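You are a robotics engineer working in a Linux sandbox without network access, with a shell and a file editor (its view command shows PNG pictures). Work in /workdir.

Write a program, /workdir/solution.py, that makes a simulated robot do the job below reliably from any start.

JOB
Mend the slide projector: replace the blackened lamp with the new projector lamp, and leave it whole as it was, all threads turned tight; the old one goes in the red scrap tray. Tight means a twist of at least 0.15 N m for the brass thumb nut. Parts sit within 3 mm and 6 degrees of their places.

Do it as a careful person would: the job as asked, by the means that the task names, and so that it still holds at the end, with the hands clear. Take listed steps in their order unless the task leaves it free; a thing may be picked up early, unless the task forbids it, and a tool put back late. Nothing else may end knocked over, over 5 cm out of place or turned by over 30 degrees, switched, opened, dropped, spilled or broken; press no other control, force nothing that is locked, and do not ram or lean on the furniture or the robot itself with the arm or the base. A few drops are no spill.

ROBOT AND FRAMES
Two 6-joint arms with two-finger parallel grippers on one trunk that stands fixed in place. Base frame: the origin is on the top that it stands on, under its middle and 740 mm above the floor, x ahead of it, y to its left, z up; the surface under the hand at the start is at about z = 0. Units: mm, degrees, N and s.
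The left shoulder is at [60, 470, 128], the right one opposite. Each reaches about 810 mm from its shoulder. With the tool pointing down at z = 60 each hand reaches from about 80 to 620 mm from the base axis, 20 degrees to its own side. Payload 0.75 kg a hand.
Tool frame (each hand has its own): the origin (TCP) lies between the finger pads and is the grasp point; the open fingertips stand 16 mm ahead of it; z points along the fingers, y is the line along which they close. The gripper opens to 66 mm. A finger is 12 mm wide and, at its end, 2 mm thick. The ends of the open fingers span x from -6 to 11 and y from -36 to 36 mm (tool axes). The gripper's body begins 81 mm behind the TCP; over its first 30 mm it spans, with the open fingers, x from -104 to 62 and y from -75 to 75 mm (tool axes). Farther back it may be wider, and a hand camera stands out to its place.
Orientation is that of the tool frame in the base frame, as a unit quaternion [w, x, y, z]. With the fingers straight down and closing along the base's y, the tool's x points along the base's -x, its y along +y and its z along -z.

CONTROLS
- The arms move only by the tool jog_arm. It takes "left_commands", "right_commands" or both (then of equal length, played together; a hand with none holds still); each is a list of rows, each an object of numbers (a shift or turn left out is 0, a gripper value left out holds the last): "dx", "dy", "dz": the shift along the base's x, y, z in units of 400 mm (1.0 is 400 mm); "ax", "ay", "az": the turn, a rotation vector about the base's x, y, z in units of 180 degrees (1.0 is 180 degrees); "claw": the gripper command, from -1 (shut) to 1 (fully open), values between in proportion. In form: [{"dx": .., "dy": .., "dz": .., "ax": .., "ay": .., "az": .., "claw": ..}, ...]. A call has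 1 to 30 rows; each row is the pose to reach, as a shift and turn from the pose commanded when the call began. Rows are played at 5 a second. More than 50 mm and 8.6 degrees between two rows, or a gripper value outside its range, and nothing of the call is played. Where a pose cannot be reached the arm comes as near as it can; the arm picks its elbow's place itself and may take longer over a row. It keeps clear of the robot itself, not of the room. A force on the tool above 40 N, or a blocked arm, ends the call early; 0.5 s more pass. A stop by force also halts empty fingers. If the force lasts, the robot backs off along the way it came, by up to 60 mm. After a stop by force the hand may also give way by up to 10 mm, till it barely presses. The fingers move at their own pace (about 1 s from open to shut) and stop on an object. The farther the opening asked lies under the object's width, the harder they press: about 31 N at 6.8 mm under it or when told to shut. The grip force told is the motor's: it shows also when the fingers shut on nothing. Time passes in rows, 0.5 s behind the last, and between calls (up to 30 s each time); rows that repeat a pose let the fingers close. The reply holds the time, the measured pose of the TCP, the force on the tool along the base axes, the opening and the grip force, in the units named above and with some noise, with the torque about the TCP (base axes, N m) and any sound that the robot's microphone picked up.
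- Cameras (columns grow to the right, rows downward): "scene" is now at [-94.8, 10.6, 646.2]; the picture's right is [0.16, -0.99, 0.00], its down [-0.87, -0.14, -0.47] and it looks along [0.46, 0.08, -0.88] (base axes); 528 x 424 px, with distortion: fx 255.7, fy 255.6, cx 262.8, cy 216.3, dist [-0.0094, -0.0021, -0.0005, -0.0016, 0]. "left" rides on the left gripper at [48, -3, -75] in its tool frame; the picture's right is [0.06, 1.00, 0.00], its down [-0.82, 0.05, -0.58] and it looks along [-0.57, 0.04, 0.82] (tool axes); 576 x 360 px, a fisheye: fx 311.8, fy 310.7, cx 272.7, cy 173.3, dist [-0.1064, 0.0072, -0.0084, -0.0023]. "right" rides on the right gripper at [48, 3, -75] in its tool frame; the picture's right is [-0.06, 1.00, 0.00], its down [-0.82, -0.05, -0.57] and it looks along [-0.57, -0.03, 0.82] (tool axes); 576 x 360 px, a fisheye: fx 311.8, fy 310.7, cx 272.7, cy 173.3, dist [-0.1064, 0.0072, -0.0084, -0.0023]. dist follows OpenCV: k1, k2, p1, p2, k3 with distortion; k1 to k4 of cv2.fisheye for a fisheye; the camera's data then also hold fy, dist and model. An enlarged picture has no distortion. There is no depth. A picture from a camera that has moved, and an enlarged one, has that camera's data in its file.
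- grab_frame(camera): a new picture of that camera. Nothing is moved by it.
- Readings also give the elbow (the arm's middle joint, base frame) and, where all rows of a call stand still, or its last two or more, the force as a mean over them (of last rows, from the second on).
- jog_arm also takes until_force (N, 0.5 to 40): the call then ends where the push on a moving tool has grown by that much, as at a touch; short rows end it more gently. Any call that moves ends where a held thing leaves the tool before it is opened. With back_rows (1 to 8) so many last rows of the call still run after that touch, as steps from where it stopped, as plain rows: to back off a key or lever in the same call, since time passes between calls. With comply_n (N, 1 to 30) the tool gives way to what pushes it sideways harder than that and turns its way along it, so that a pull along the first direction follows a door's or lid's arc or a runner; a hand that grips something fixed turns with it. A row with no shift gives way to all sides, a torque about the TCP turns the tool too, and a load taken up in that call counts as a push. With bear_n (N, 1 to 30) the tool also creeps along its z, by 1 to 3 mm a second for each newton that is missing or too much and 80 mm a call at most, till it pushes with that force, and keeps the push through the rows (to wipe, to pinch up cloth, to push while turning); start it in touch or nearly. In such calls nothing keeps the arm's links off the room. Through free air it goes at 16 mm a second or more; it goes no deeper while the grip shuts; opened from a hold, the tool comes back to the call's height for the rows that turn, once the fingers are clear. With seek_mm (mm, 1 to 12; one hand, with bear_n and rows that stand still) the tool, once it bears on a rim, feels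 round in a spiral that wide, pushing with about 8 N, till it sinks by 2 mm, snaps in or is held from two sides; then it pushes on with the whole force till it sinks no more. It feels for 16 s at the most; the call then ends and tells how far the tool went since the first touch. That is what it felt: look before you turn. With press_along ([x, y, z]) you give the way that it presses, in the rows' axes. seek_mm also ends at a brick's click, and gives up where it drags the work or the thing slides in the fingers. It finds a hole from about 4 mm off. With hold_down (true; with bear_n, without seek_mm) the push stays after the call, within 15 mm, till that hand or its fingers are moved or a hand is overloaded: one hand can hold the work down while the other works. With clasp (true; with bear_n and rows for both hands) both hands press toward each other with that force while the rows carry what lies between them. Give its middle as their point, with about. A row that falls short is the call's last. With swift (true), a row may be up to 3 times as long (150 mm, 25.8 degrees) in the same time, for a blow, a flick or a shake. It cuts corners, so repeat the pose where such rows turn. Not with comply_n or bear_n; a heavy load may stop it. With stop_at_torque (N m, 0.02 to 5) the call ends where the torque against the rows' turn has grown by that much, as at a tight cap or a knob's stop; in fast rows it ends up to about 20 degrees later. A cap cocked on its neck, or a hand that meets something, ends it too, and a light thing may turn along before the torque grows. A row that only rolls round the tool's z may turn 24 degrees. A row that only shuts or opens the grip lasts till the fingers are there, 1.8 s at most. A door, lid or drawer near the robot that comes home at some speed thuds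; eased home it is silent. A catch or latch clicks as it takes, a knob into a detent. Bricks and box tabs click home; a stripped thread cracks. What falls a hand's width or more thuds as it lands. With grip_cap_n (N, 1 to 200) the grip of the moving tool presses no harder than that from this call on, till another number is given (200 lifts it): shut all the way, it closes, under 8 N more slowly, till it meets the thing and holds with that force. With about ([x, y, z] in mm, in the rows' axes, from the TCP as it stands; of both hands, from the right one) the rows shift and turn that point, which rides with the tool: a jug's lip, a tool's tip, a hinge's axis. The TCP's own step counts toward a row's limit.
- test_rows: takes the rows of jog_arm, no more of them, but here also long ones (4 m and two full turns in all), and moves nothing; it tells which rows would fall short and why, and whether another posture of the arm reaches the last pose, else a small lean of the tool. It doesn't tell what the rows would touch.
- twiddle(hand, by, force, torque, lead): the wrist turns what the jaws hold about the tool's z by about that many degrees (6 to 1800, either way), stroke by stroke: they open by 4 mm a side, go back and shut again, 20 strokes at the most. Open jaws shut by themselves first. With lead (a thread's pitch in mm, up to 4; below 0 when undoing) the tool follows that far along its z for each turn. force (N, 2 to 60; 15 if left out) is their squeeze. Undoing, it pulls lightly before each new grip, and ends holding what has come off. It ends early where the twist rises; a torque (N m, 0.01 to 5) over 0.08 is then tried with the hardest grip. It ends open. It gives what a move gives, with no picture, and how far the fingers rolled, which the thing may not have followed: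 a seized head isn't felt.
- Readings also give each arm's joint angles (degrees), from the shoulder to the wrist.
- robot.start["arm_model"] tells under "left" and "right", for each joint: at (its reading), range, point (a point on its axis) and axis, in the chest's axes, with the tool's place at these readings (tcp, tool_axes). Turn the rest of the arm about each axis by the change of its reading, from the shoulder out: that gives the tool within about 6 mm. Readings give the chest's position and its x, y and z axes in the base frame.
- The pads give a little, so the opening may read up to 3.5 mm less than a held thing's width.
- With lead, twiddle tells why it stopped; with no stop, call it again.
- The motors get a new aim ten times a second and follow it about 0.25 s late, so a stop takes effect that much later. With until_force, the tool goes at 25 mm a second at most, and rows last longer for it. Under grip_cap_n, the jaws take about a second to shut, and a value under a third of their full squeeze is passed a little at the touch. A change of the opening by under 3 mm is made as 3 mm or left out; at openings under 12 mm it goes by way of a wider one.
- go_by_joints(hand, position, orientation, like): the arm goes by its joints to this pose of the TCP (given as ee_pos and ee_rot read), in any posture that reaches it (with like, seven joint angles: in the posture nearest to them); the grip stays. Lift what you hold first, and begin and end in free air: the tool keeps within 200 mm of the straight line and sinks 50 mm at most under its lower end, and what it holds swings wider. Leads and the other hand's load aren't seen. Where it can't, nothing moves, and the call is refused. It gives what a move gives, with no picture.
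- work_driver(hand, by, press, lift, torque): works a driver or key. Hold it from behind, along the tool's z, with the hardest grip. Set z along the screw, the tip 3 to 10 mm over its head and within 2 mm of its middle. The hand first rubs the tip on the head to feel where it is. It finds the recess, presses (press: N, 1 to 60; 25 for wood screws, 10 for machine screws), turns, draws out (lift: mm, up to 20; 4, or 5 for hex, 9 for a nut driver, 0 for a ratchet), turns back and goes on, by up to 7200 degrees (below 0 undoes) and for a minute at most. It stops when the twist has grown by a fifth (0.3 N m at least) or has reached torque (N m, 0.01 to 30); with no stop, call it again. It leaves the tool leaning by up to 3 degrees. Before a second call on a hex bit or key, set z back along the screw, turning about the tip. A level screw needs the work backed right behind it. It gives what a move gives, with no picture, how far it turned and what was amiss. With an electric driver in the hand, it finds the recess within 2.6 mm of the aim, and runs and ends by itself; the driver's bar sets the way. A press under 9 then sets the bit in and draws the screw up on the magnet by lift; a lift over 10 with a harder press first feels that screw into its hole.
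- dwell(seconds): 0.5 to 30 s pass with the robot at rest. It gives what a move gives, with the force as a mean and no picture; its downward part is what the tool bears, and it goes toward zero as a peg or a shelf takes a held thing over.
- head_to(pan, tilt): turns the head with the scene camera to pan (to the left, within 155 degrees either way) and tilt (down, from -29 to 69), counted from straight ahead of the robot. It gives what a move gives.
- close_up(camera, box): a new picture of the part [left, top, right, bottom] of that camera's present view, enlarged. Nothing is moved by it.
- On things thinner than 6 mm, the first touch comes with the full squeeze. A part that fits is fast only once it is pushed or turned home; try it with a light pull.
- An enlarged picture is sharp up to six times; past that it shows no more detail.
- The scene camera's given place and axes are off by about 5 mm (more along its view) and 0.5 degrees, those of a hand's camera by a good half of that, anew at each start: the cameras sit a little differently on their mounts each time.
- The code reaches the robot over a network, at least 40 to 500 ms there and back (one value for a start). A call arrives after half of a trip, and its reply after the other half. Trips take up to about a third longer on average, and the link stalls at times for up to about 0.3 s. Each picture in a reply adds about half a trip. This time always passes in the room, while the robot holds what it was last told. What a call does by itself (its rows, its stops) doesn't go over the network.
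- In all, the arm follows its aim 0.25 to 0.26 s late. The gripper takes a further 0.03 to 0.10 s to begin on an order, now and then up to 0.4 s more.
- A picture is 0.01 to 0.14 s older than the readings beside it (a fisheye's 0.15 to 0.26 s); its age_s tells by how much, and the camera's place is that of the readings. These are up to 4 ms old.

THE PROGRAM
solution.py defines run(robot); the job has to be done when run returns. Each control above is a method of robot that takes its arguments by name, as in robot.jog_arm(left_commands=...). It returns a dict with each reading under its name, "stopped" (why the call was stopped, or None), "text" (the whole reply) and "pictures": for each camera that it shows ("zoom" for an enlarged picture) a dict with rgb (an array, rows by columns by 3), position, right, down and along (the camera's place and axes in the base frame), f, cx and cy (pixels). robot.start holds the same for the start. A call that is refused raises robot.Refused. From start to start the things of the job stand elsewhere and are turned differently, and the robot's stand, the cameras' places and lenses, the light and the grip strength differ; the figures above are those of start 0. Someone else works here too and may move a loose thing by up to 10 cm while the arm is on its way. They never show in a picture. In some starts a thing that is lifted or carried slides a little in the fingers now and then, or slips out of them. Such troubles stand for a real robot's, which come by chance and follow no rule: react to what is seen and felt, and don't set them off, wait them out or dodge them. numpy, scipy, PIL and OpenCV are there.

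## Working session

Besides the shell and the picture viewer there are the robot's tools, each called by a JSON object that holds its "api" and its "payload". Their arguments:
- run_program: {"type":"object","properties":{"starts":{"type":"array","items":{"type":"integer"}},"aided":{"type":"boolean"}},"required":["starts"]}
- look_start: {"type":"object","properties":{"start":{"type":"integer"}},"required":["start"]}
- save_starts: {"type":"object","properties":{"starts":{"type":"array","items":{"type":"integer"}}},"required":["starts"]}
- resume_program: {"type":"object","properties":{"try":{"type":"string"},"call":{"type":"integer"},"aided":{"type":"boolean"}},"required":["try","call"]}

Start 0 reads:
time_s: 0.0
left_ee_pos: [364.9, 430.7, 318.5]
left_ee_rot: [-0.01, 0.0, 1.0, 0.001]
left_force: [-0.7, -0.3, 0.1]
left_ft_torque: [-0.01, 0.01, 0.02]
left_gripper_width: 66.0
left_finger_force: 0.1
left_joint angles: [7.4, -6.8, 0.0, 80.3, 0.0, 107.7, 7.4]
left_elbow: [84.1, 467.0, 433.0]
right_ee_pos: [300.4, -469.6, 324.5]
right_ee_rot: [-0.007, -0.003, 1.0, 0.0]
right_force: [0.6, -0.5, -0.1]
right_ft_torque: [0.03, 0.0, 0.0]
right_gripper_width: 66.0
right_finger_force: 0.1
right_joint angles: [0.1, -19.1, 0.0, 91.0, 0.0, 109.0, -0.4]
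right_elbow: [17.9, -470.1, 431.1]
chest position: [-0.2, -0.1, 128.1]
chest axes: [[1.0, 0.0, 0.0], [0.0, 1.0, 0.0], [0.0, 0.0, 1.0]]
head pan, tilt: [9.2, 61.9]
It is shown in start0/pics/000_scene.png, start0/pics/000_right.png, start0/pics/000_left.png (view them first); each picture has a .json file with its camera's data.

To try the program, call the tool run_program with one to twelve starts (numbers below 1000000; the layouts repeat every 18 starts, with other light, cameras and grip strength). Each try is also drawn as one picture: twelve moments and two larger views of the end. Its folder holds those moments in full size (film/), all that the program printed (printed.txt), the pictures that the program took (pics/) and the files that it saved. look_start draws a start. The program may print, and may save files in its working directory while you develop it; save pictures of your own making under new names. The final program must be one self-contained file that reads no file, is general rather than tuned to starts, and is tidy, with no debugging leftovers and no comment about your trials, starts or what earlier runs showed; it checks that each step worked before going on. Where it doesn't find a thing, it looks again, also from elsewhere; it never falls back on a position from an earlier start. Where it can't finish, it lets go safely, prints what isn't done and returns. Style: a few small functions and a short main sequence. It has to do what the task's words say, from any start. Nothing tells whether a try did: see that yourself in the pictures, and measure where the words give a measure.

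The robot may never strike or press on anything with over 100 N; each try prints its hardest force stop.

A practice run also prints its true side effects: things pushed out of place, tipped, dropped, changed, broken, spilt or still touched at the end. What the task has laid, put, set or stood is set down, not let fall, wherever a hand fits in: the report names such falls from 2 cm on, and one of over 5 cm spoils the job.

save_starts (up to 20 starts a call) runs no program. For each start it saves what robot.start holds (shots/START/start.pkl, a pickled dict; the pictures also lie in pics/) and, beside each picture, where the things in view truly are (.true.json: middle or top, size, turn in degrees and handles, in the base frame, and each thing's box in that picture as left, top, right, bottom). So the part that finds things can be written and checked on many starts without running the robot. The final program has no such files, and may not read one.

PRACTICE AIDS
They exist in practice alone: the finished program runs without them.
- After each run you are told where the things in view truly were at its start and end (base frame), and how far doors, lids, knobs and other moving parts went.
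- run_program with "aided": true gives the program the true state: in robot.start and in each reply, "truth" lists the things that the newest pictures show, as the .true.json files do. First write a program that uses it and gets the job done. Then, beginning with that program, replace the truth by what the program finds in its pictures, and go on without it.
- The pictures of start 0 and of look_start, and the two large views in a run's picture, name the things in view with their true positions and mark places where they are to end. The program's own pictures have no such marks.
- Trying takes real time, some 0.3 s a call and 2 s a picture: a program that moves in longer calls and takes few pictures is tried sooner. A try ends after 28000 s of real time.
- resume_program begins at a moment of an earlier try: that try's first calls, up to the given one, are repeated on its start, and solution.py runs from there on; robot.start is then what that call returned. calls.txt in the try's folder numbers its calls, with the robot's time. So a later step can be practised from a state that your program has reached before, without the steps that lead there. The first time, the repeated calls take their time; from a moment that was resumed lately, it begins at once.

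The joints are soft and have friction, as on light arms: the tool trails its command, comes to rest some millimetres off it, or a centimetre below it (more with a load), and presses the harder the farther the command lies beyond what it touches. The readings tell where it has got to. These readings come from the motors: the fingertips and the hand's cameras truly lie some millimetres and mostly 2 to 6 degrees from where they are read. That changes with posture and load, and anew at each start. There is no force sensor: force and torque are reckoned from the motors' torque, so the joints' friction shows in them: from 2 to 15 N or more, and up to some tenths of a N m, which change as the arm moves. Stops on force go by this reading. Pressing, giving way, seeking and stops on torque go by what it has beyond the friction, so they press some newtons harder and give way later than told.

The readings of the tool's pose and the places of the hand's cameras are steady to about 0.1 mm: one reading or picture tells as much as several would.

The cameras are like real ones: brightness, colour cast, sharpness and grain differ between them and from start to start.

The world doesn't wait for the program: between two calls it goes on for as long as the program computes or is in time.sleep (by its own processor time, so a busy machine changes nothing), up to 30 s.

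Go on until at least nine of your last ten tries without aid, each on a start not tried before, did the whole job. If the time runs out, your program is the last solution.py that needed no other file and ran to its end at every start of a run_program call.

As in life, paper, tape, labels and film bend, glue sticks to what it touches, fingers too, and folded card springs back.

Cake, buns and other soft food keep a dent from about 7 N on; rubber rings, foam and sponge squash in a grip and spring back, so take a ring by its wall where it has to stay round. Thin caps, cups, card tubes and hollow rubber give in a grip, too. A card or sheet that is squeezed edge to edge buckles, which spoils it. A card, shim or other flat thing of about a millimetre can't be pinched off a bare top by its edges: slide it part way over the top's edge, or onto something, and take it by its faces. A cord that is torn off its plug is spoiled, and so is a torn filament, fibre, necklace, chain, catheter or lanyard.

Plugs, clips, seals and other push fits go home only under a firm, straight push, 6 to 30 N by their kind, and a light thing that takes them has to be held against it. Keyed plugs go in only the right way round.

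```bash
cd /workdir; ls -laR . | head -50; cat start0/pics/*.json; nproc; free -g; python3 -c "import cv2, scipy, numpy; print(cv2.__version__, scipy.__version__, numpy.__version__)"
```

```text
.:
total 16
drwxr-xr-x  4 agent agent 4096 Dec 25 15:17 .
drwxr-xr-x 22 root  root  4096 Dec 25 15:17 ..
drwxr-xr-x  2 agent agent 4096 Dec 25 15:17 pics
drwxr-xr-x  3 agent agent 4096 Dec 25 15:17 start0

./pics:
total 8
drwxr-xr-x 2 agent agent 4096 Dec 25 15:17 .
drwxr-xr-x 4 agent agent 4096 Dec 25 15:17 ..

./start0:
total 12
drwxr-xr-x 3 agent agent 4096 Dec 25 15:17 .
drwxr-xr-x 4 agent agent 4096 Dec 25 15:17 ..
drwxr-xr-x 2 agent agent 4096 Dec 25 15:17 pics

./start0/pics:
total 940
drwxr-xr-x 2 agent agent   4096 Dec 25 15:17 .
drwxr-xr-x 3 agent agent   4096 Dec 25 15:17 ..
-rw-r--r-- 1 agent agent    271 Jan  1  1970 000_left.json
-rw-r--r-- 1 agent agent 311128 Jan  1  1970 000_left.png
-rw-r--r-- 1 agent agent    275 Jan  1  1970 000_right.json
-rw-r--r-- 1 agent agent 272579 Jan  1  1970 000_right.png
-rw-r--r-- 1 agent agent    275 Jan  1  1970 000_scene.json
-rw-r--r-- 1 agent agent 355149 Jan  1  1970 000_scene.png
{"position": [318.4, 427.3, 396.6], "right": [-0.0621, 0.9981, 0.004], "down": [0.8281, 0.0492, 0.5585], "along": [0.5573, 0.038, -0.8295], "f": 311.8, "cx": 272.7, "cy": 173.3, "fy": 310.7, "dist": [-0.1064, 0.0072, -0.0084, -0.0023], "model": "fisheye", "age_s": 0.169}{"position": [254.7, -466.6, 400.1], "right": [0.0507, 0.9987, -0.0012], "down": [0.8256, -0.0413, 0.5628], "along": [0.562, -0.0295, -0.8266], "f": 311.8, "cx": 272.7, "cy": 173.3, "fy": 310.7, "dist": [-0.1064, 0.0072, -0.0084, -0.0023], "model": "fisheye", "age_s": 0.232}{"position": [-94.8, 10.6, 646.2], "right": [0.1599, -0.9871, 0.0], "down": [-0.8711, -0.1411, -0.4705], "along":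 [0.4644, 0.0752, -0.8824], "f": 255.7, "cx": 262.8, "cy": 216.3, "fy": 255.6, "dist": [-0.0094, -0.0021, -0.0005, -0.0016, 0], "model": "radial", "age_s": 0.016}2
               total        used        free      shared  buff/cache   available
Mem:               3           0           3           0           0           3
Swap:              0           0           0
4.12.0 1.16.1 2.3.5
```

View /workdir/start0/pics/000_scene.png

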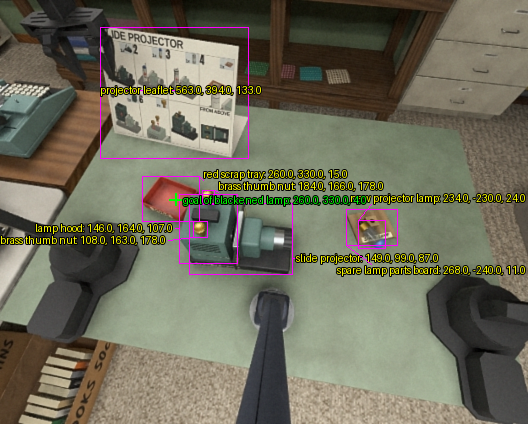

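View /workdir/start0/pics/000_right.png

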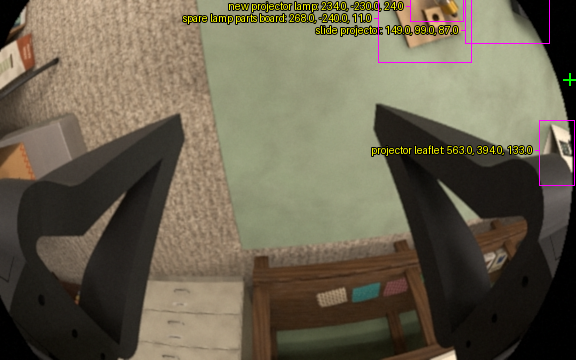

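View /workdir/start0/pics/000_left.png

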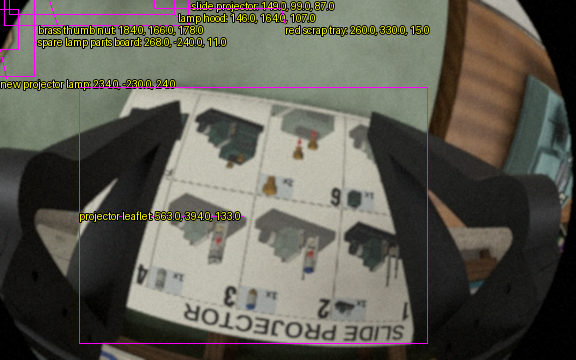

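{"api": "save_starts", "payload": {"starts": [0,1,2,3,4,5,6,7,8,9,10,11,12,13,14,15,16,17]}}

```text
shots/0: start.pkl, pics/000_scene.true.json, pics/000_right.true.json, pics/000_left.true.json
shots/1: start.pkl, pics/000_scene.true.json, pics/000_right.true.json, pics/000_left.true.json
shots/2: start.pkl, pics/000_scene.true.json, pics/000_right.true.json, pics/000_left.true.json
shots/3: start.pkl, pics/000_scene.true.json, pics/000_right.true.json, pics/000_left.true.json
shots/4: start.pkl, pics/000_scene.true.json, pics/000_right.true.json, pics/000_left.true.json
shots/5: start.pkl, pics/000_scene.true.json, pics/000_right.true.json, pics/000_left.true.json
shots/6: start.pkl, pics/000_scene.true.json, pics/000_right.true.json, pics/000_left.true.json
shots/7: start.pkl, pics/000_scene.true.json, pics/000_right.true.json, pics/000_left.true.json
shots/8: start.pkl, pics/000_scene.true.json, pics/000_right.true.json, pics/000_left.true.json
shots/9: start.pkl, pics/000_scene.true.json, pics/000_right.true.json, pics/000_left.true.json
shots/10: start.pkl, pics/000_scene.true.json, pics/000_right.true.json, pics/000_left.true.json
shots/11: start.pkl, pics/000_scene.true.json, pics/000_right.true.json, pics/000_left.true.json
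shots/12: start.pkl, pics/000_scene.true.json, pics/000_right.true.json, pics/000_left.true.json
shots/13: start.pkl, pics/000_scene.true.json, pics/000_right.true.json, pics/000_left.true.json
shots/14: start.pkl, pics/000_scene.true.json, pics/000_right.true.json, pics/000_left.true.json
shots/15: start.pkl, pics/000_scene.true.json, pics/000_right.true.json, pics/000_left.true.json
shots/16: start.pkl, pics/000_scene.true.json, pics/000_right.true.json, pics/000_left.true.json
shots/17: start.pkl, pics/000_scene.true.json, pics/000_right.true.json, pics/000_left.true.json
```

```bash
cd /workdir; ls shots shots/0 shots/0/pics; cat shots/0/pics/*scene.true.json; python3 -c "
import pickle
d=pickle.load(open('shots/0/start.pkl','rb'))
for k,v in d.items():
    if k=='pictures':
        for c,p in v.items(): print(c,{a:(b if a!='rgb' else b.shape) for a,b in p.items()})
    else: print(k,':',v)
"
```

```text
shots:
0
1
10
11
12
13
14
15
16
17
2
3
4
5
6
7
8
9

shots/0:
pics
start.pkl

shots/0/pics:
000_left.json
000_left.png
000_left.true.json
000_right.json
000_right.png
000_right.true.json
000_scene.json
000_scene.png
000_scene.true.json
{"time_s": 0.0, "things": [{"name": "slide projector", "centre": [149.0, 99.0, 87.0], "size": [250.0, 150.0, 174.0], "yaw": -87.0, "tilt": 0, "foot_top_z": [0.0, 174.0], "box": [189, 203, 292, 274]}, {"name": "lamp hood", "centre": [146.0, 164.0, 107.0], "size": [94.0, 106.0, 145.0], "yaw": -87.0, "tilt": 0, "foot_top_z": [34.0, 179.0], "box": [179, 194, 237, 263]}, {"name": "new projector lamp", "centre": [234.0, -230.0, 24.0], "size": [32.0, 32.0, 87.0], "yaw": -48.0, "tilt": 90, "foot_top_z": [7.0, 41.0], "box": [358, 220, 385, 248]}, {"name": "brass thumb nut", "centre": [108.0, 163.0, 178.0], "size": [24.0, 24.0, 32.0], "yaw": -87.0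, "tilt": 0, "foot_top_z": [162.0, 194.0], "box": [193, 221, 207, 237]}, {"name": "brass thumb nut", "centre": [184.0, 166.0, 178.0], "size": [24.0, 24.0, 32.0], "yaw": -87.0, "tilt": 0, "foot_top_z": [162.0, 194.0], "box": [202, 190, 214, 204]}, {"name": "scrap", "top": [260.0, 330.0, 4.0], "size": [124.0, 94.0], "yaw": -104.0}, {"name": "projector leaflet", "centre": [563.0, 394.0, 133.0], "size": [420.0, 193.0, 265.0], "yaw": -96.0, "tilt": 0, "foot_top_z": [0.0, 265.0], "box": [100, 27, 248, 158]}, {"name": "red scrap tray", "centre": [260.0, 330.0, 15.0], "size": [130.0, 100.0, 30.0], "yaw": -104.0, "tilt": 0, "foot_top_z": [0.0, 30.0], "box": [142, 176, 199, 221]}, {"name": "spare lamp parts board", "centre": [268.0, -240.0, 11.0], "size": [110.0, 90.0, 21.0], "yaw": -69.0, "tilt": 0, "foot_top_z": [0.0, 21.0], "box": [346, 209, 397, 245]}]}stopped : None
text : time_s: 0.0
left_ee_pos: [364.9, 430.7, 318.5]
left_ee_rot: [-0.01, 0.0, 1.0, 0.001]
left_force: [-0.7, -0.3, 0.1]
left_ft_torque: [-0.01, 0.01, 0.02]
left_gripper_width: 66.0
left_finger_force: 0.1
left_joint angles: [7.4, -6.8, 0.0, 80.3, 0.0, 107.7, 7.4]
left_elbow: [84.1, 467.0, 433.0]
right_ee_pos: [300.4, -469.6, 324.5]
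right_ee_rot: [-0.007, -0.003, 1.0, 0.0]
right_force: [0.6, -0.5, -0.1]
right_ft_torque: [0.03, 0.0, 0.0]
right_gripper_width: 66.0
right_finger_force: 0.1
right_joint angles: [0.1, -19.1, 0.0, 91.0, 0.0, 109.0, -0.4]
right_elbow: [17.9, -470.1, 431.1]
chest position: [-0.2, -0.1, 128.1]
chest axes: [[1.0, 0.0, 0.0], [0.0, 1.0, 0.0], [0.0, 0.0, 1.0]]
head pan, tilt: [9.2, 61.9]
time_s : 0.0
left_ee_pos : [364.9, 430.7, 318.5]
left_ee_rot : [-0.01, 0.0, 1.0, 0.001]
left_force : [-0.7, -0.3, 0.1]
left_ft_torque : [-0.01, 0.01, 0.02]
left_gripper_width : 66.0
left_finger_force : 0.1
left_joint angles : [7.4, -6.8, 0.0, 80.3, 0.0, 107.7, 7.4]
left_elbow : [84.1, 467.0, 433.0]
right_ee_pos : [300.4, -469.6, 324.5]
right_ee_rot : [-0.007, -0.003, 1.0, 0.0]
right_force : [0.6, -0.5, -0.1]
right_ft_torque : [0.03, 0.0, 0.0]
right_gripper_width : 66.0
right_finger_force : 0.1
right_joint angles : [0.1, -19.1, 0.0, 91.0, 0.0, 109.0, -0.4]
right_elbow : [17.9, -470.1, 431.1]
chest position : [-0.2, -0.1, 128.1]
chest axes : [[1.0, 0.0, 0.0], [0.0, 1.0, 0.0], [0.0, 0.0, 1.0]]
head pan, tilt : [9.2, 61.9]
scene {'position': array([-94.8,  10.6, 646.2]), 'right': array([ 0.1599, -0.9871,  0.    ]), 'down': array([-0.8711, -0.1411, -0.4705]), 'along': array([ 0.4644,  0.0752, -0.8824]), 'f': 255.7, 'cx': 262.8, 'cy': 216.3, 'fy': 255.6, 'dist': array([-0.0094, -0.0021, -0.0005, -0.0016,  0.    ]), 'model': 'radial', 'age_s': 0.016, 'rgb': (424, 528, 3)}
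right {'position': array([ 254.7, -466.6,  400.1]), 'right': array([ 0.0507,  0.9987, -0.0012]), 'down': array([ 0.8256, -0.0413,  0.5628]), 'along': array([ 0.562 , -0.0295, -0.8266]), 'f': 311.8, 'cx': 272.7, 'cy': 173.3, 'fy': 310.7, 'dist': array([-0.1064,  0.0072, -0.0084, -0.0023]), 'model': 'fisheye', 'age_s': 0.232, 'rgb': (360, 576, 3)}
left {'position': array([318.4, 427.3, 396.6]), 'right': array([-0.0621,  0.9981,  0.004 ]), 'down': array([0.8281, 0.0492, 0.5585]), 'along': array([ 0.5573,  0.038 , -0.8295]), 'f': 311.8, 'cx': 272.7, 'cy': 173.3, 'fy': 310.7, 'dist': array([-0.1064,  0.0072, -0.0084, -0.0023]), 'model': 'fisheye', 'age_s': 0.169, 'rgb': (360, 576, 3)}
arm_model : {'left': {'at': [7.4, -6.75, 0.0, 80.27, 0.02, 107.69, 7.38], 'range': [[-175.0, 175.0], [-104.0, 70.0], [0.0, 0.0], [2.0, 178.0], [-175.0, 175.0], [-105.0, 126.0], [-175.0, 175.0]], 'point': [[60.0, 470.0, -48.0], [60.0, 470.0, 0.0], [60.0, 470.0, 0.0], [83.7, 466.9, 305.0], [273.9, 442.2, 361.7], [368.9, 429.9, 390.1], [366.8, 430.1, 285.3]], 'axis': [[0.0, 0.0, -1.0], [0.1287, 0.9917, 0.0], [0.0, 0.0, 0.0], [0.1287, 0.9917, 0.0], [-0.9509, 0.1234, -0.2837], [0.1288, 0.9917, -0.0004], [0.0209, -0.0023, 0.9998]], 'slides': [False, False, False, False, False, False, False], 'tcp': [364.8, 430.4, 190.4], 'tool_axes': [[-0.9998, -0.0005, 0.0201], [-0.0005, 1.0, 0.0023], [-0.0201, 0.0023, -0.9998]]}, 'right': {'at': [0.13, -19.1, 0.0, 91.01, -0.05, 108.97, -0.35], 'range': [[-175.0, 175.0], [-104.0, 70.0], [0.0, 0.0], [2.0, 178.0], [-175.0, 175.0], [-105.0, 126.0], [-175.0, 175.0]], 'point': [[60.0, -470.0, -48.0], [60.0, -470.0, 0.0], [60.0, -470.0, 0.0], [18.1, -470.1, 303.0], [208.2, -469.7, 365.1], [303.3, -469.5, 396.2], [301.7, -469.5, 291.4]], 'axis': [[0.0, 0.0, 1.0], [-0.0022,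 1.0, 0.0], [0.0, 0.0, 0.0], [-0.0022, 1.0, 0.0], [0.9506, 0.0021, 0.3105], [-0.0019, 1.0, -0.0008], [-0.0154, -0.0008, -0.9999]], 'slides': [False, False, False, False, False, False, False], 'tcp': [300.3, -469.6, 196.4], 'tool_axes': [[-0.9999, -0.0073, 0.0146], [-0.0073, 1.0, -0.0007], [-0.0146, -0.0008, -0.9999]]}}
```

```bash
cd /workdir; python3 -c "
import json,pickle
for s in range(18):
    t=json.load(open(f'shots/{s}/pics/000_scene.true.json'))
    d=pickle.load(open(f'shots/{s}/start.pkl','rb'))
    print('---',s,d['head pan, tilt'],d['pictures']['scene']['position'],d['left_ee_pos'],d['right_ee_pos'],d['chest position'])
    for x in t['things']:
        if x['name']!='scrap': print('  ',x['name'],x.get('centre'),x['size'],x['yaw'],x.get('tilt'))
"
python3 -c "
from PIL import Image
W=Image.new('RGB',(528*3,424*3))
for k in range(2):
  for i in range(9):
    W.paste(Image.open(f'shots/{k*9+i}/pics/000_scene.png'),(528*(i%3),424*(i//3)))
  W.save(f'pics/m{k}.png')
"
```

```text
--- 0 [9.2, 61.9] [-94.8  10.6 646.2] [364.9, 430.7, 318.5] [300.4, -469.6, 324.5] [-0.2, -0.1, 128.1]
   slide projector [149.0, 99.0, 87.0] [250.0, 150.0, 174.0] -87.0 0
   lamp hood [146.0, 164.0, 107.0] [94.0, 106.0, 145.0] -87.0 0
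   new projector lamp [234.0, -230.0, 24.0] [32.0, 32.0, 87.0] -48.0 90
   brass thumb nut [108.0, 163.0, 178.0] [24.0, 24.0, 32.0] -87.0 0
   brass thumb nut [184.0, 166.0, 178.0] [24.0, 24.0, 32.0] -87.0 0
   projector leaflet [563.0, 394.0, 133.0] [420.0, 193.0, 265.0] -96.0 0
   red scrap tray [260.0, 330.0, 15.0] [130.0, 100.0, 30.0] -104.0 0
   spare lamp parts board [268.0, -240.0, 11.0] [110.0, 90.0, 21.0] -69.0 0
--- 1 [12.3, 65.6] [-100.    13.1  642.1] [291.4, 202.1, 318.0] [300.4, -470.0, 324.1] [0.1, -0.1, 128.0]
   slide projector [185.0, 13.0, 87.0] [250.0, 150.0, 174.0] -84.0 0
   lamp hood [179.0, 79.0, 107.0] [94.0, 106.0, 145.0] -84.0 0
   new projector lamp [196.0, -228.0, 24.0] [32.0, 32.0, 87.0] -127.0 90
   brass thumb nut [141.0, 75.0, 178.0] [24.0, 24.0, 32.0] -84.0 0
   brass thumb nut [217.0, 83.0, 178.0] [24.0, 24.0, 32.0] -84.0 0
   red scrap tray [173.0, 290.0, 15.0] [130.0, 100.0, 30.0] -111.0 0
   projector leaflet [555.0, 399.0, 133.0] [420.0, 193.0, 265.0] -96.0 0
   spare lamp parts board [169.0, -263.0, 11.0] [110.0, 90.0, 21.0] -74.0 0
--- 2 [4.7, 51.7] [-82.7   6.4 659.1] [300.8, 186.7, 317.6] [281.0, -69.1, 316.3] [0.0, 0.1, 127.9]
   slide projector [246.0, 37.0, 87.0] [250.0, 150.0, 174.0] -114.0 0
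   lamp hood [273.0, 97.0, 107.0] [94.0, 106.0, 145.0] -114.0 0
   new projector lamp [270.0, -278.0, 24.0] [32.0, 32.0, 87.0] 91.0 90
   brass thumb nut [239.0, 113.0, 178.0] [24.0, 24.0, 32.0] -114.0 0
   brass thumb nut [308.0, 81.0, 178.0] [24.0, 24.0, 32.0] -114.0 0
   red scrap tray [224.0, 345.0, 15.0] [130.0, 100.0, 30.0] -68.0 0
   spare lamp parts board [233.0, -244.0, 11.0] [110.0, 90.0, 21.0] -77.0 0
   projector leaflet [543.0, 413.0, 133.0] [420.0, 193.0, 265.0] -89.0 0
--- 3 [0.4, 63.1] [-9.530e+01  5.000e-01  6.449e+02] [300.1, 189.1, 318.1] [286.9, -56.4, 316.1] [-0.2, 0.0, 127.9]
   slide projector [161.0, 0.0, 87.0] [250.0, 150.0, 174.0] -79.0 0
   lamp hood [149.0, 65.0, 107.0] [94.0, 106.0, 145.0] -79.0 0
   new projector lamp [92.0, -307.0, 24.0] [32.0, 32.0, 87.0] -164.0 90
   brass thumb nut [111.0, 58.0, 178.0] [24.0, 24.0, 32.0] -79.0 0
   brass thumb nut [186.0, 72.0, 178.0] [24.0, 24.0, 32.0] -79.0 0
   projector leaflet [407.0, 361.0, 133.0] [420.0, 193.0, 265.0] -88.0 0
   red scrap tray [70.0, 252.0, 15.0] [130.0, 100.0, 30.0] -116.0 0
   spare lamp parts board [117.0, -282.0, 11.0] [110.0, 90.0, 21.0] -102.0 0
--- 4 [-0.6, 64.7] [-97.4  -0.7 643.1] [286.7, 208.0, 318.3] [300.3, -469.8, 323.9] [0.1, 0.0, 127.9]
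   slide projector [184.0, 91.0, 87.0] [250.0, 150.0, 174.0] 38.0 0
   lamp hood [132.0, 50.0, 107.0] [94.0, 106.0, 145.0] 38.0 0
   new projector lamp [353.0, 182.0, 24.0] [32.0, 32.0, 87.0] 56.0 90
   brass thumb nut [156.0, 21.0, 178.0] [24.0, 24.0, 32.0] 38.0 0
   brass thumb nut [109.0, 80.0, 178.0] [24.0, 24.0, 32.0] 38.0 0
   spare lamp parts board [352.0, 226.0, 11.0] [110.0, 90.0, 21.0] 33.0 0
--- 5 [10.1, 60.5] [-93.2  11.8 647.9] [316.5, 275.2, 318.1] [300.6, -470.0, 324.6] [-0.0, 0.1, 128.0]
   slide projector [229.0, 52.0, 87.0] [250.0, 150.0, 174.0] -129.0 0
   lamp hood [270.0, 104.0, 107.0] [94.0, 106.0, 145.0] -129.0 0
   new projector lamp [174.0, -249.0, 22.0] [32.0, 32.0, 87.0] -133.0 101
   brass thumb nut [241.0, 127.0, 178.0] [24.0, 24.0, 32.0] -129.0 0
   brass thumb nut [300.0, 80.0, 178.0] [24.0, 24.0, 32.0] -129.0 0
   projector leaflet [497.0, 395.0, 133.0] [420.0, 193.0, 265.0] -87.0 0
   red scrap tray [154.0, 310.0, 15.0] [130.0, 100.0, 30.0] -72.0 0
   spare lamp parts board [226.0, -279.0, 11.0] [110.0, 90.0, 21.0] -96.0 0
--- 6 [11.7, 67.7] [-102.6   11.9  640. ] [268.8, 108.5, 317.3] [300.1, -471.0, 323.9] [0.1, 0.1, 128.1]
   slide projector [221.0, -26.0, 87.0] [250.0, 150.0, 174.0] -120.0 0
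   lamp hood [254.0, 31.0, 107.0] [94.0, 106.0, 145.0] -120.0 0
   new projector lamp [275.0, -318.0, 24.0] [32.0, 32.0, 87.0] 139.0 90
   brass thumb nut [222.0, 50.0, 178.0] [24.0, 24.0, 32.0] -120.0 0
   brass thumb nut [287.0, 12.0, 178.0] [24.0, 24.0, 32.0] -120.0 0
   spare lamp parts board [243.0, -279.0, 11.0] [110.0, 90.0, 21.0] -103.0 0
   red scrap tray [203.0, 387.0, 15.0] [130.0, 100.0, 30.0] -119.0 0
--- 7 [-3.8, 66.3] [-99.6  -4.1 641.4] [303.0, 184.1, 318.1] [300.4, -469.1, 323.6] [0.2, 0.1, 128.0]
   slide projector [258.0, 19.0, 87.0] [250.0, 150.0, 174.0] -130.0 0
   lamp hood [300.0, 70.0, 107.0] [94.0, 106.0, 145.0] -130.0 0
   new projector lamp [165.0, -312.0, 24.0] [32.0, 32.0, 87.0] 67.0 90
   brass thumb nut [270.0, 94.0, 178.0] [24.0, 24.0, 32.0] -130.0 0
   brass thumb nut [329.0, 46.0, 178.0] [24.0, 24.0, 32.0] -130.0 0
   projector leaflet [469.0, 402.0, 133.0] [420.0, 193.0, 265.0] -95.0 0
   red scrap tray [105.0, 289.0, 15.0] [130.0, 100.0, 30.0] -129.0 0
   spare lamp parts board [145.0, -270.0, 11.0] [110.0, 90.0, 21.0] -101.0 0
--- 8 [-6.0, 61.8] [-94.1  -7.  646.4] [260.2, 127.1, 318.1] [310.8, -169.0, 317.6] [-0.1, 0.0, 128.1]
   slide projector [291.0, 11.0, 87.0] [250.0, 150.0, 174.0] 102.0 0
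   lamp hood [304.0, -53.0, 107.0] [94.0, 106.0, 145.0] 102.0 0
   new projector lamp [316.0, 172.0, 16.0] [32.0, 32.0, 87.0] -130.0 90
   brass thumb nut [341.0, -46.0, 178.0] [24.0, 24.0, 32.0] 102.0 0
   brass thumb nut [267.0, -61.0, 178.0] [24.0, 24.0, 32.0] 102.0 0
   spare lamp parts board [442.0, 297.0, 11.0] [110.0, 90.0, 21.0] 18.0 0
   red scrap tray [41.0, -166.0, 15.0] [130.0, 100.0, 30.0] 72.0 0
--- 9 [-0.4, 62.4] [-9.450e+01 -5.000e-01  6.457e+02] [289.7, 381.3, 319.8] [300.4, -470.0, 324.4] [-0.1, 0.1, 128.0]
   slide projector [215.0, 179.0, 87.0] [250.0, 150.0, 174.0] 9.0 0
   lamp hood [150.0, 168.0, 107.0] [94.0, 106.0, 145.0] 9.0 0
   new projector lamp [489.0, 305.0, 24.0] [32.0, 32.0, 87.0] -119.0 90
   brass thumb nut [156.0, 130.0, 178.0] [24.0, 24.0, 32.0] 9.0 0
   brass thumb nut [144.0, 205.0, 178.0] [24.0, 24.0, 32.0] 9.0 0
   spare lamp parts board [483.0, 269.0, 11.0] [110.0, 90.0, 21.0] 55.0 0
--- 10 [-5.4, 66.1] [-99.5  -5.7 641.6] [300.3, 470.8, 323.9] [306.4, -285.0, 318.5] [-0.1, -0.2, 127.9]
   slide projector [189.0, -67.0, 87.0] [250.0, 150.0, 174.0] 69.0 0
   lamp hood [166.0, -128.0, 107.0] [94.0, 106.0, 145.0] 69.0 0
   new projector lamp [203.0, 292.0, 24.0] [32.0, 32.0, 87.0] 88.0 90
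   brass thumb nut [202.0, -142.0, 178.0] [24.0, 24.0, 32.0] 69.0 0
   brass thumb nut [131.0, -115.0, 178.0] [24.0, 24.0, 32.0] 69.0 0
   red scrap tray [224.0, -307.0, 15.0] [130.0, 100.0, 30.0] 59.0 0
   spare lamp parts board [202.0, 247.0, 11.0] [110.0, 90.0, 21.0] 107.0 0
--- 11 [1.9, 67.3] [-100.8    1.9  640.4] [345.9, 365.0, 318.2] [300.6, -470.3, 324.4] [-0.1, 0.1, 128.0]
   slide projector [253.0, 118.0, 87.0] [250.0, 150.0, 174.0] 13.0 0
   lamp hood [189.0, 103.0, 107.0] [94.0, 106.0, 145.0] 13.0 0
   new projector lamp [335.0, 381.0, 16.0] [32.0, 32.0, 87.0] -60.0 90
   brass thumb nut [197.0, 66.0, 178.0] [24.0, 24.0, 32.0] 13.0 0
   brass thumb nut [180.0, 140.0, 178.0] [24.0, 24.0, 32.0] 13.0 0
   spare lamp parts board [433.0, 258.0, 11.0] [110.0, 90.0, 21.0] 56.0 0
--- 12 [-7.4, 64.3] [-97.4  -8.1 643.6] [300.3, 471.2, 324.1] [286.6, -207.1, 317.8] [0.1, 0.1, 128.1]
   slide projector [181.0, -22.0, 87.0] [250.0, 150.0, 174.0] 84.0 0
   lamp hood [174.0, -88.0, 107.0] [94.0, 106.0, 145.0] 84.0 0
   new projector lamp [109.0, 261.0, 24.0] [32.0, 32.0, 87.0] -17.0 90
   brass thumb nut [212.0, -92.0, 178.0] [24.0, 24.0, 32.0] 84.0 0
   brass thumb nut [137.0, -84.0, 178.0] [24.0, 24.0, 32.0] 84.0 0
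   red scrap tray [155.0, -295.0, 15.0] [130.0, 100.0, 30.0] 56.0 0
   spare lamp parts board [80.0, 252.0, 11.0] [110.0, 90.0, 21.0] 65.0 0
--- 13 [9.7, 66.6] [-100.8   10.2  641.1] [264.3, 325.5, 355.0] [300.3, -469.5, 324.1] [-0.1, 0.1, 128.2]
   slide projector [215.0, 105.0, 87.0] [250.0, 150.0, 174.0] 19.0 0
   lamp hood [152.0, 84.0, 107.0] [94.0, 106.0, 145.0] 19.0 0
   new projector lamp [417.0, 273.0, 24.0] [32.0, 32.0, 87.0] 12.0 90
   brass thumb nut [164.0, 48.0, 178.0] [24.0, 24.0, 32.0] 19.0 0
   brass thumb nut [140.0, 120.0, 178.0] [24.0, 24.0, 32.0] 19.0 0
   spare lamp parts board [467.0, 273.0, 11.0] [110.0, 90.0, 21.0] 43.0 0
--- 14 [-1.4, 62.9] [-95.2  -1.6 645.1] [245.0, 377.1, 319.8] [300.5, -470.0, 324.5] [-0.3, 0.0, 128.0]
   slide projector [216.0, 128.0, 87.0] [250.0, 150.0, 174.0] 2.0 0
   lamp hood [150.0, 125.0, 107.0] [94.0, 106.0, 145.0] 2.0 0
   new projector lamp [428.0, 285.0, 24.0] [32.0, 32.0, 87.0] -30.0 90
   brass thumb nut [151.0, 87.0, 178.0] [24.0, 24.0, 32.0] 2.0 0
   brass thumb nut [148.0, 163.0, 178.0] [24.0, 24.0, 32.0] 2.0 0
   spare lamp parts board [459.0, 251.0, 11.0] [110.0, 90.0, 21.0] 24.0 0
--- 15 [10.2, 59.4] [-92.   12.3 649.2] [311.2, 280.2, 318.1] [300.6, -469.7, 324.3] [0.0, -0.0, 128.0]
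   slide projector [219.0, 84.0, 87.0] [250.0, 150.0, 174.0] -117.0 0
   lamp hood [249.0, 143.0, 107.0] [94.0, 106.0, 145.0] -117.0 0
   new projector lamp [268.0, -227.0, 24.0] [32.0, 32.0, 87.0] -141.0 90
   brass thumb nut [215.0, 160.0, 178.0] [24.0, 24.0, 32.0] -117.0 0
   brass thumb nut [283.0, 126.0, 178.0] [24.0, 24.0, 32.0] -117.0 0
   red scrap tray [332.0, 326.0, 15.0] [130.0, 100.0, 30.0] -62.0 0
   projector leaflet [612.0, 389.0, 133.0] [420.0, 193.0, 265.0] -83.0 0
   spare lamp parts board [301.0, -228.0, 11.0] [110.0, 90.0, 21.0] -59.0 0
--- 16 [1.7, 63.8] [-96.2   1.9 644.1] [280.4, 72.1, 317.2] [285.8, -208.8, 318.2] [-0.0, -0.1, 127.8]
   slide projector [199.0, -66.0, 87.0] [250.0, 150.0, 174.0] -49.0 0
   lamp hood [155.0, -16.0, 107.0] [94.0, 106.0, 145.0] -49.0 0
   new projector lamp [103.0, -280.0, 24.0] [32.0, 32.0, 87.0] -77.0 90
   brass thumb nut [127.0, -41.0, 178.0] [24.0, 24.0, 32.0] -49.0 0
   brass thumb nut [184.0, 9.0, 178.0] [24.0, 24.0, 32.0] -49.0 0
   spare lamp parts board [111.0, -311.0, 11.0] [110.0, 90.0, 21.0] -114.0 0
   projector leaflet [389.0, 338.0, 133.0] [420.0, 193.0, 265.0] -93.0 0
   red scrap tray [51.0, 254.0, 15.0] [130.0, 100.0, 30.0] -85.0 0
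--- 17 [6.6, 68.7] [-103.1    6.6  638.9] [291.3, 300.8, 348.2] [300.4, -469.6, 324.3] [0.1, -0.1, 127.9]
   slide projector [160.0, 110.0, 87.0] [250.0, 150.0, 174.0] -81.0 0
   lamp hood [150.0, 176.0, 107.0] [94.0, 106.0, 145.0] -81.0 0
   new projector lamp [177.0, -152.0, 16.0] [32.0, 32.0, 87.0] -74.0 90
   brass thumb nut [112.0, 170.0, 178.0] [24.0, 24.0, 32.0] -81.0 0
   brass thumb nut [187.0, 181.0, 178.0] [24.0, 24.0, 32.0] -81.0 0
   red scrap tray [226.0, 348.0, 15.0] [130.0, 100.0, 30.0] -114.0 0
   spare lamp parts board [233.0, -308.0, 11.0] [110.0, 90.0, 21.0] -79.0 0
   projector leaflet [550.0, 386.0, 133.0] [420.0, 193.0, 265.0] -98.0 0
```

View /workdir/pics/m0.png

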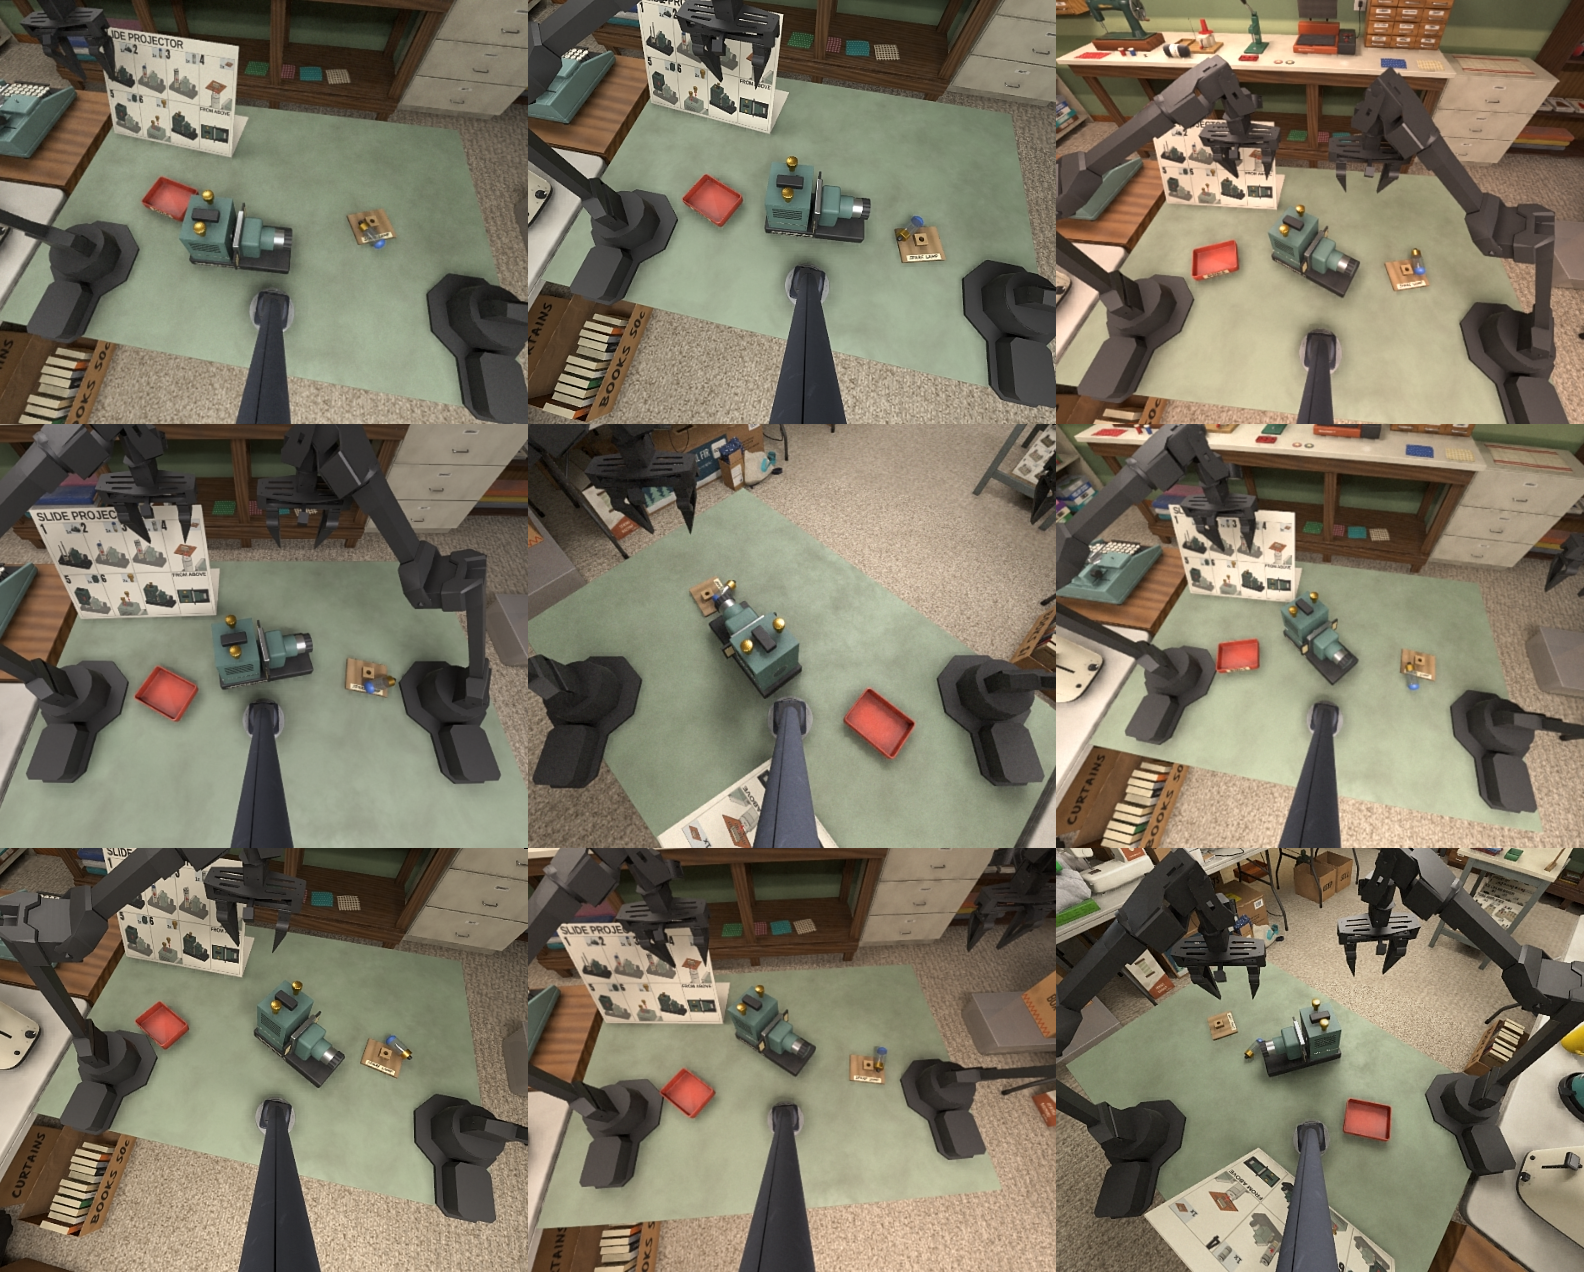

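View /workdir/pics/m1.png

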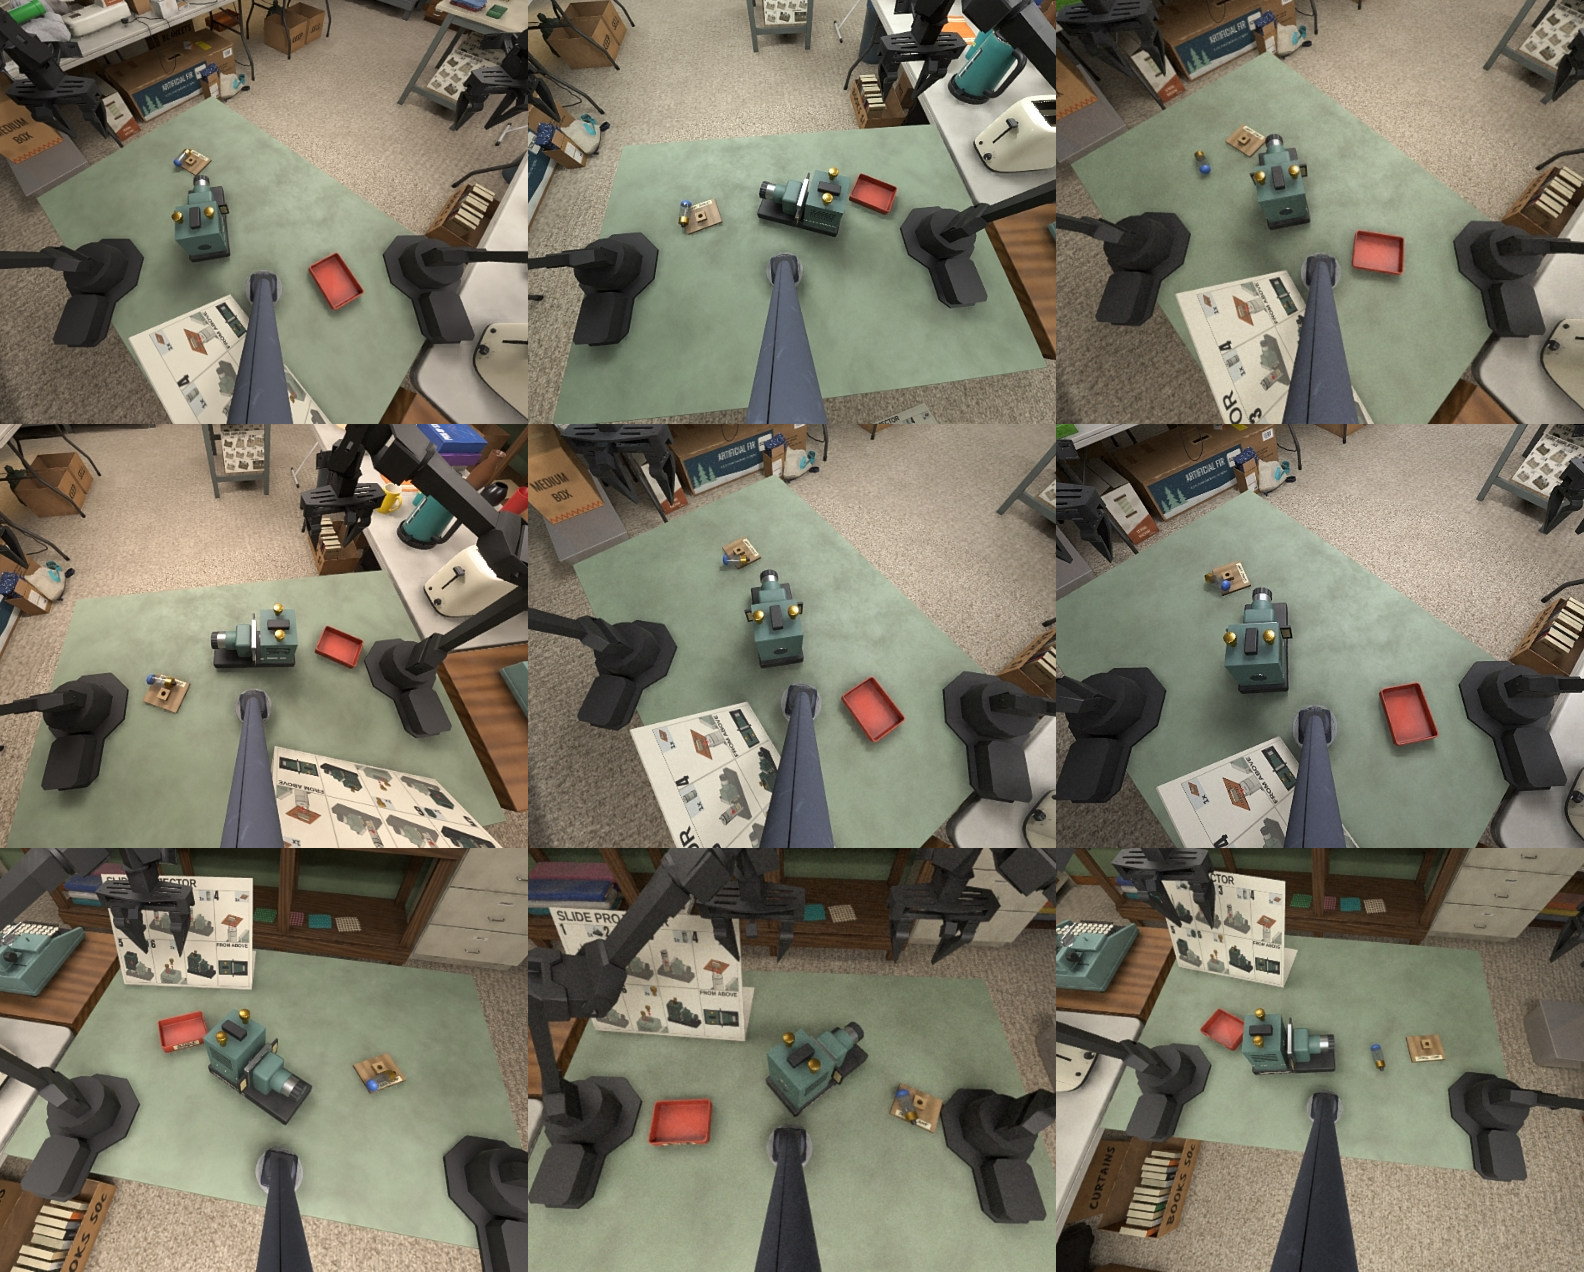

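```bash
cd /workdir; cat > solution.py <<'E'
import numpy as np
from PIL import Image
def run(robot):
    def z(name,box,cam='scene'):
        r=robot.close_up(camera=cam,box=box)
        p=r['pictures']['zoom']
        print(name,{k:(v if k!='rgb' else v.shape) for k,v in p.items()})
        print(r['text'])
        Image.fromarray(p['rgb']).save(name+'.png')
    print(robot.start.get('truth'))
    z('l1',[100,25,180,95])
    z('l2',[165,35,245,105])
    z('l3',[100,85,180,150])
    z('l4',[165,90,245,160])
    z('p1',[175,180,300,280])
    z('p2',[175,185,245,250])
    z('b1',[335,195,410,260])
E
```

```text
(no output)
```

{"api": "run_program", "payload": {"starts": [0], "aided": true}}

```text
start 0: the program ran to its end; ended at 4 s after 7 calls; force stops 0; side effects: none; picture: runs/002_start0/film.png
truly, at the start (base frame, mm): slide projector middle [149.0, 99.0, 87.0], turned -87.0 degrees; lamp hood middle [146.0, 164.0, 107.0], turned -87.0 degrees; new projector lamp middle [234.0, -230.0, 24.0], turned -48.0 degrees; brass thumb nut middle [108.0, 163.0, 178.0], turned -87.0 degrees; brass thumb nut middle [184.0, 166.0, 178.0], turned -87.0 degrees; scrap top [260.0, 330.0, 4.0], turned -104.0 degrees; projector leaflet middle [563.0, 394.0, 133.0], turned -96.0 degrees; red scrap tray middle [260.0, 330.0, 15.0], turned -104.0 degrees; spare lamp parts board middle [268.0, -240.0, 11.0], turned -69.0 degrees
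truly, at the end (base frame, mm): slide projector middle [149.0, 99.0, 87.0], turned -87.0 degrees; lamp hood middle [146.0, 164.0, 107.0], turned -87.0 degrees; new projector lamp middle [234.0, -230.0, 24.0], turned -48.0 degrees; brass thumb nut middle [108.0, 163.0, 178.0], turned -87.0 degrees; brass thumb nut middle [184.0, 166.0, 178.0], turned -87.0 degrees; scrap top [260.0, 330.0, 4.0], turned -104.0 degrees; projector leaflet middle [563.0, 394.0, 133.0], turned -96.0 degrees; red scrap tray middle [260.0, 330.0, 15.0], turned -104.0 degrees; spare lamp parts board middle [268.0, -240.0, 11.0], turned -69.0 degrees
ize': [420.0, 193.0, 265.0], 'yaw': -96.0, 'tilt': 0, 'foot_top_z': [0.0, 265.0]}, {'name': 'red scrap tray', 'centre': [260.0, 330.0, 15.0], 'size': [130.0, 100.0, 30.0], 'yaw': -104.0, 'tilt': 0, 'foot_top_z': [0.0, 30.0]}, {'name': 'spare lamp parts board', 'centre': [268.0, -240.0, 11.0], 'size': [110.0, 90.0, 21.0], 'yaw': -69.0, 'tilt': 0, 'foot_top_z': [0.0, 21.0]}]
l1 {'position': array([-94.8,  10.6, 646.2]), 'right': array([ 0.1599, -0.9871,  0.    ]), 'down': array([-0.8711, -0.1411, -0.4705]), 'along': array([ 0.4644,  0.0752, -0.8824]), 'f': 1523.3, 'cx': 998.3, 'cy': 1148.6, 'age_s': 0.02, 'rgb': (425, 528, 3)}
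5.96 times; it has an f, cx and cy of its own
l2 {'position': array([-94.8,  10.6, 646.2]), 'right': array([ 0.1599, -0.9871,  0.    ]), 'down': array([-0.8711, -0.1411, -0.4705]), 'along': array([ 0.4644,  0.0752, -0.8824]), 'f': 1534.3, 'cx': 611.1, 'cy': 1093.3, 'age_s': 0.026, 'rgb': (425, 528, 3)}
6.00 times; it has an f, cx and cy of its own
l3 {'position': array([-94.8,  10.6, 646.2]), 'right': array([ 0.1599, -0.9871,  0.    ]), 'down': array([-0.8711, -0.1411, -0.4705]), 'along': array([ 0.4644,  0.0752, -0.8824]), 'f': 1657.2, 'cx': 1061.1, 'cy': 854.8, 'age_s': 0.029, 'rgb': (425, 528, 3)}
6.48 times; it has an f, cx and cy of its own
l4 {'position': array([-94.8,  10.6, 646.2]), 'right': array([ 0.1599, -0.9871,  0.    ]), 'down': array([-0.8711, -0.1411, -0.4705]), 'along': array([ 0.4644,  0.0752, -0.8824]), 'f': 1547.2, 'cx': 613.5, 'cy': 765.7, 'age_s': 0.045, 'rgb': (425, 528, 3)}
6.05 times; it has an f, cx and cy of its own
p1 {'position': array([-94.8,  10.6, 646.2]), 'right': array([ 0.1599, -0.9871,  0.    ]), 'down': array([-0.8711, -0.1411, -0.4705]), 'along': array([ 0.4644,  0.0752, -0.8824]), 'f': 1079.7, 'cx': 370.5, 'cy': 154.4, 'age_s': 0.032, 'rgb': (425, 528, 3)}
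4.22 times; it has an f, cx and cy of its own
p2 {'position': array([-94.8,  10.6, 646.2]), 'right': array([ 0.1599, -0.9871,  0.    ]), 'down': array([-0.8711, -0.1411, -0.4705]), 'along': array([ 0.4644,  0.0752, -0.8824]), 'f': 1672.3, 'cx': 609.1, 'cy': 204.3, 'age_s': 0.042, 'rgb': (425, 528, 3)}
6.54 times; it has an f, cx and cy of its own
b1 {'position': array([-94.8,  10.6, 646.2]), 'right': array([ 0.1599, -0.9871,  0.    ]), 'down': array([-0.8711, -0.1411, -0.4705]), 'along': array([ 0.4644,  0.0752, -0.8824]), 'f': 1661.4, 'cx': -452.5, 'cy': 138.7, 'age_s': 0.018, 'rgb': (425, 528, 3)}
6.50 times; it has an f, cx and cy of its own
```

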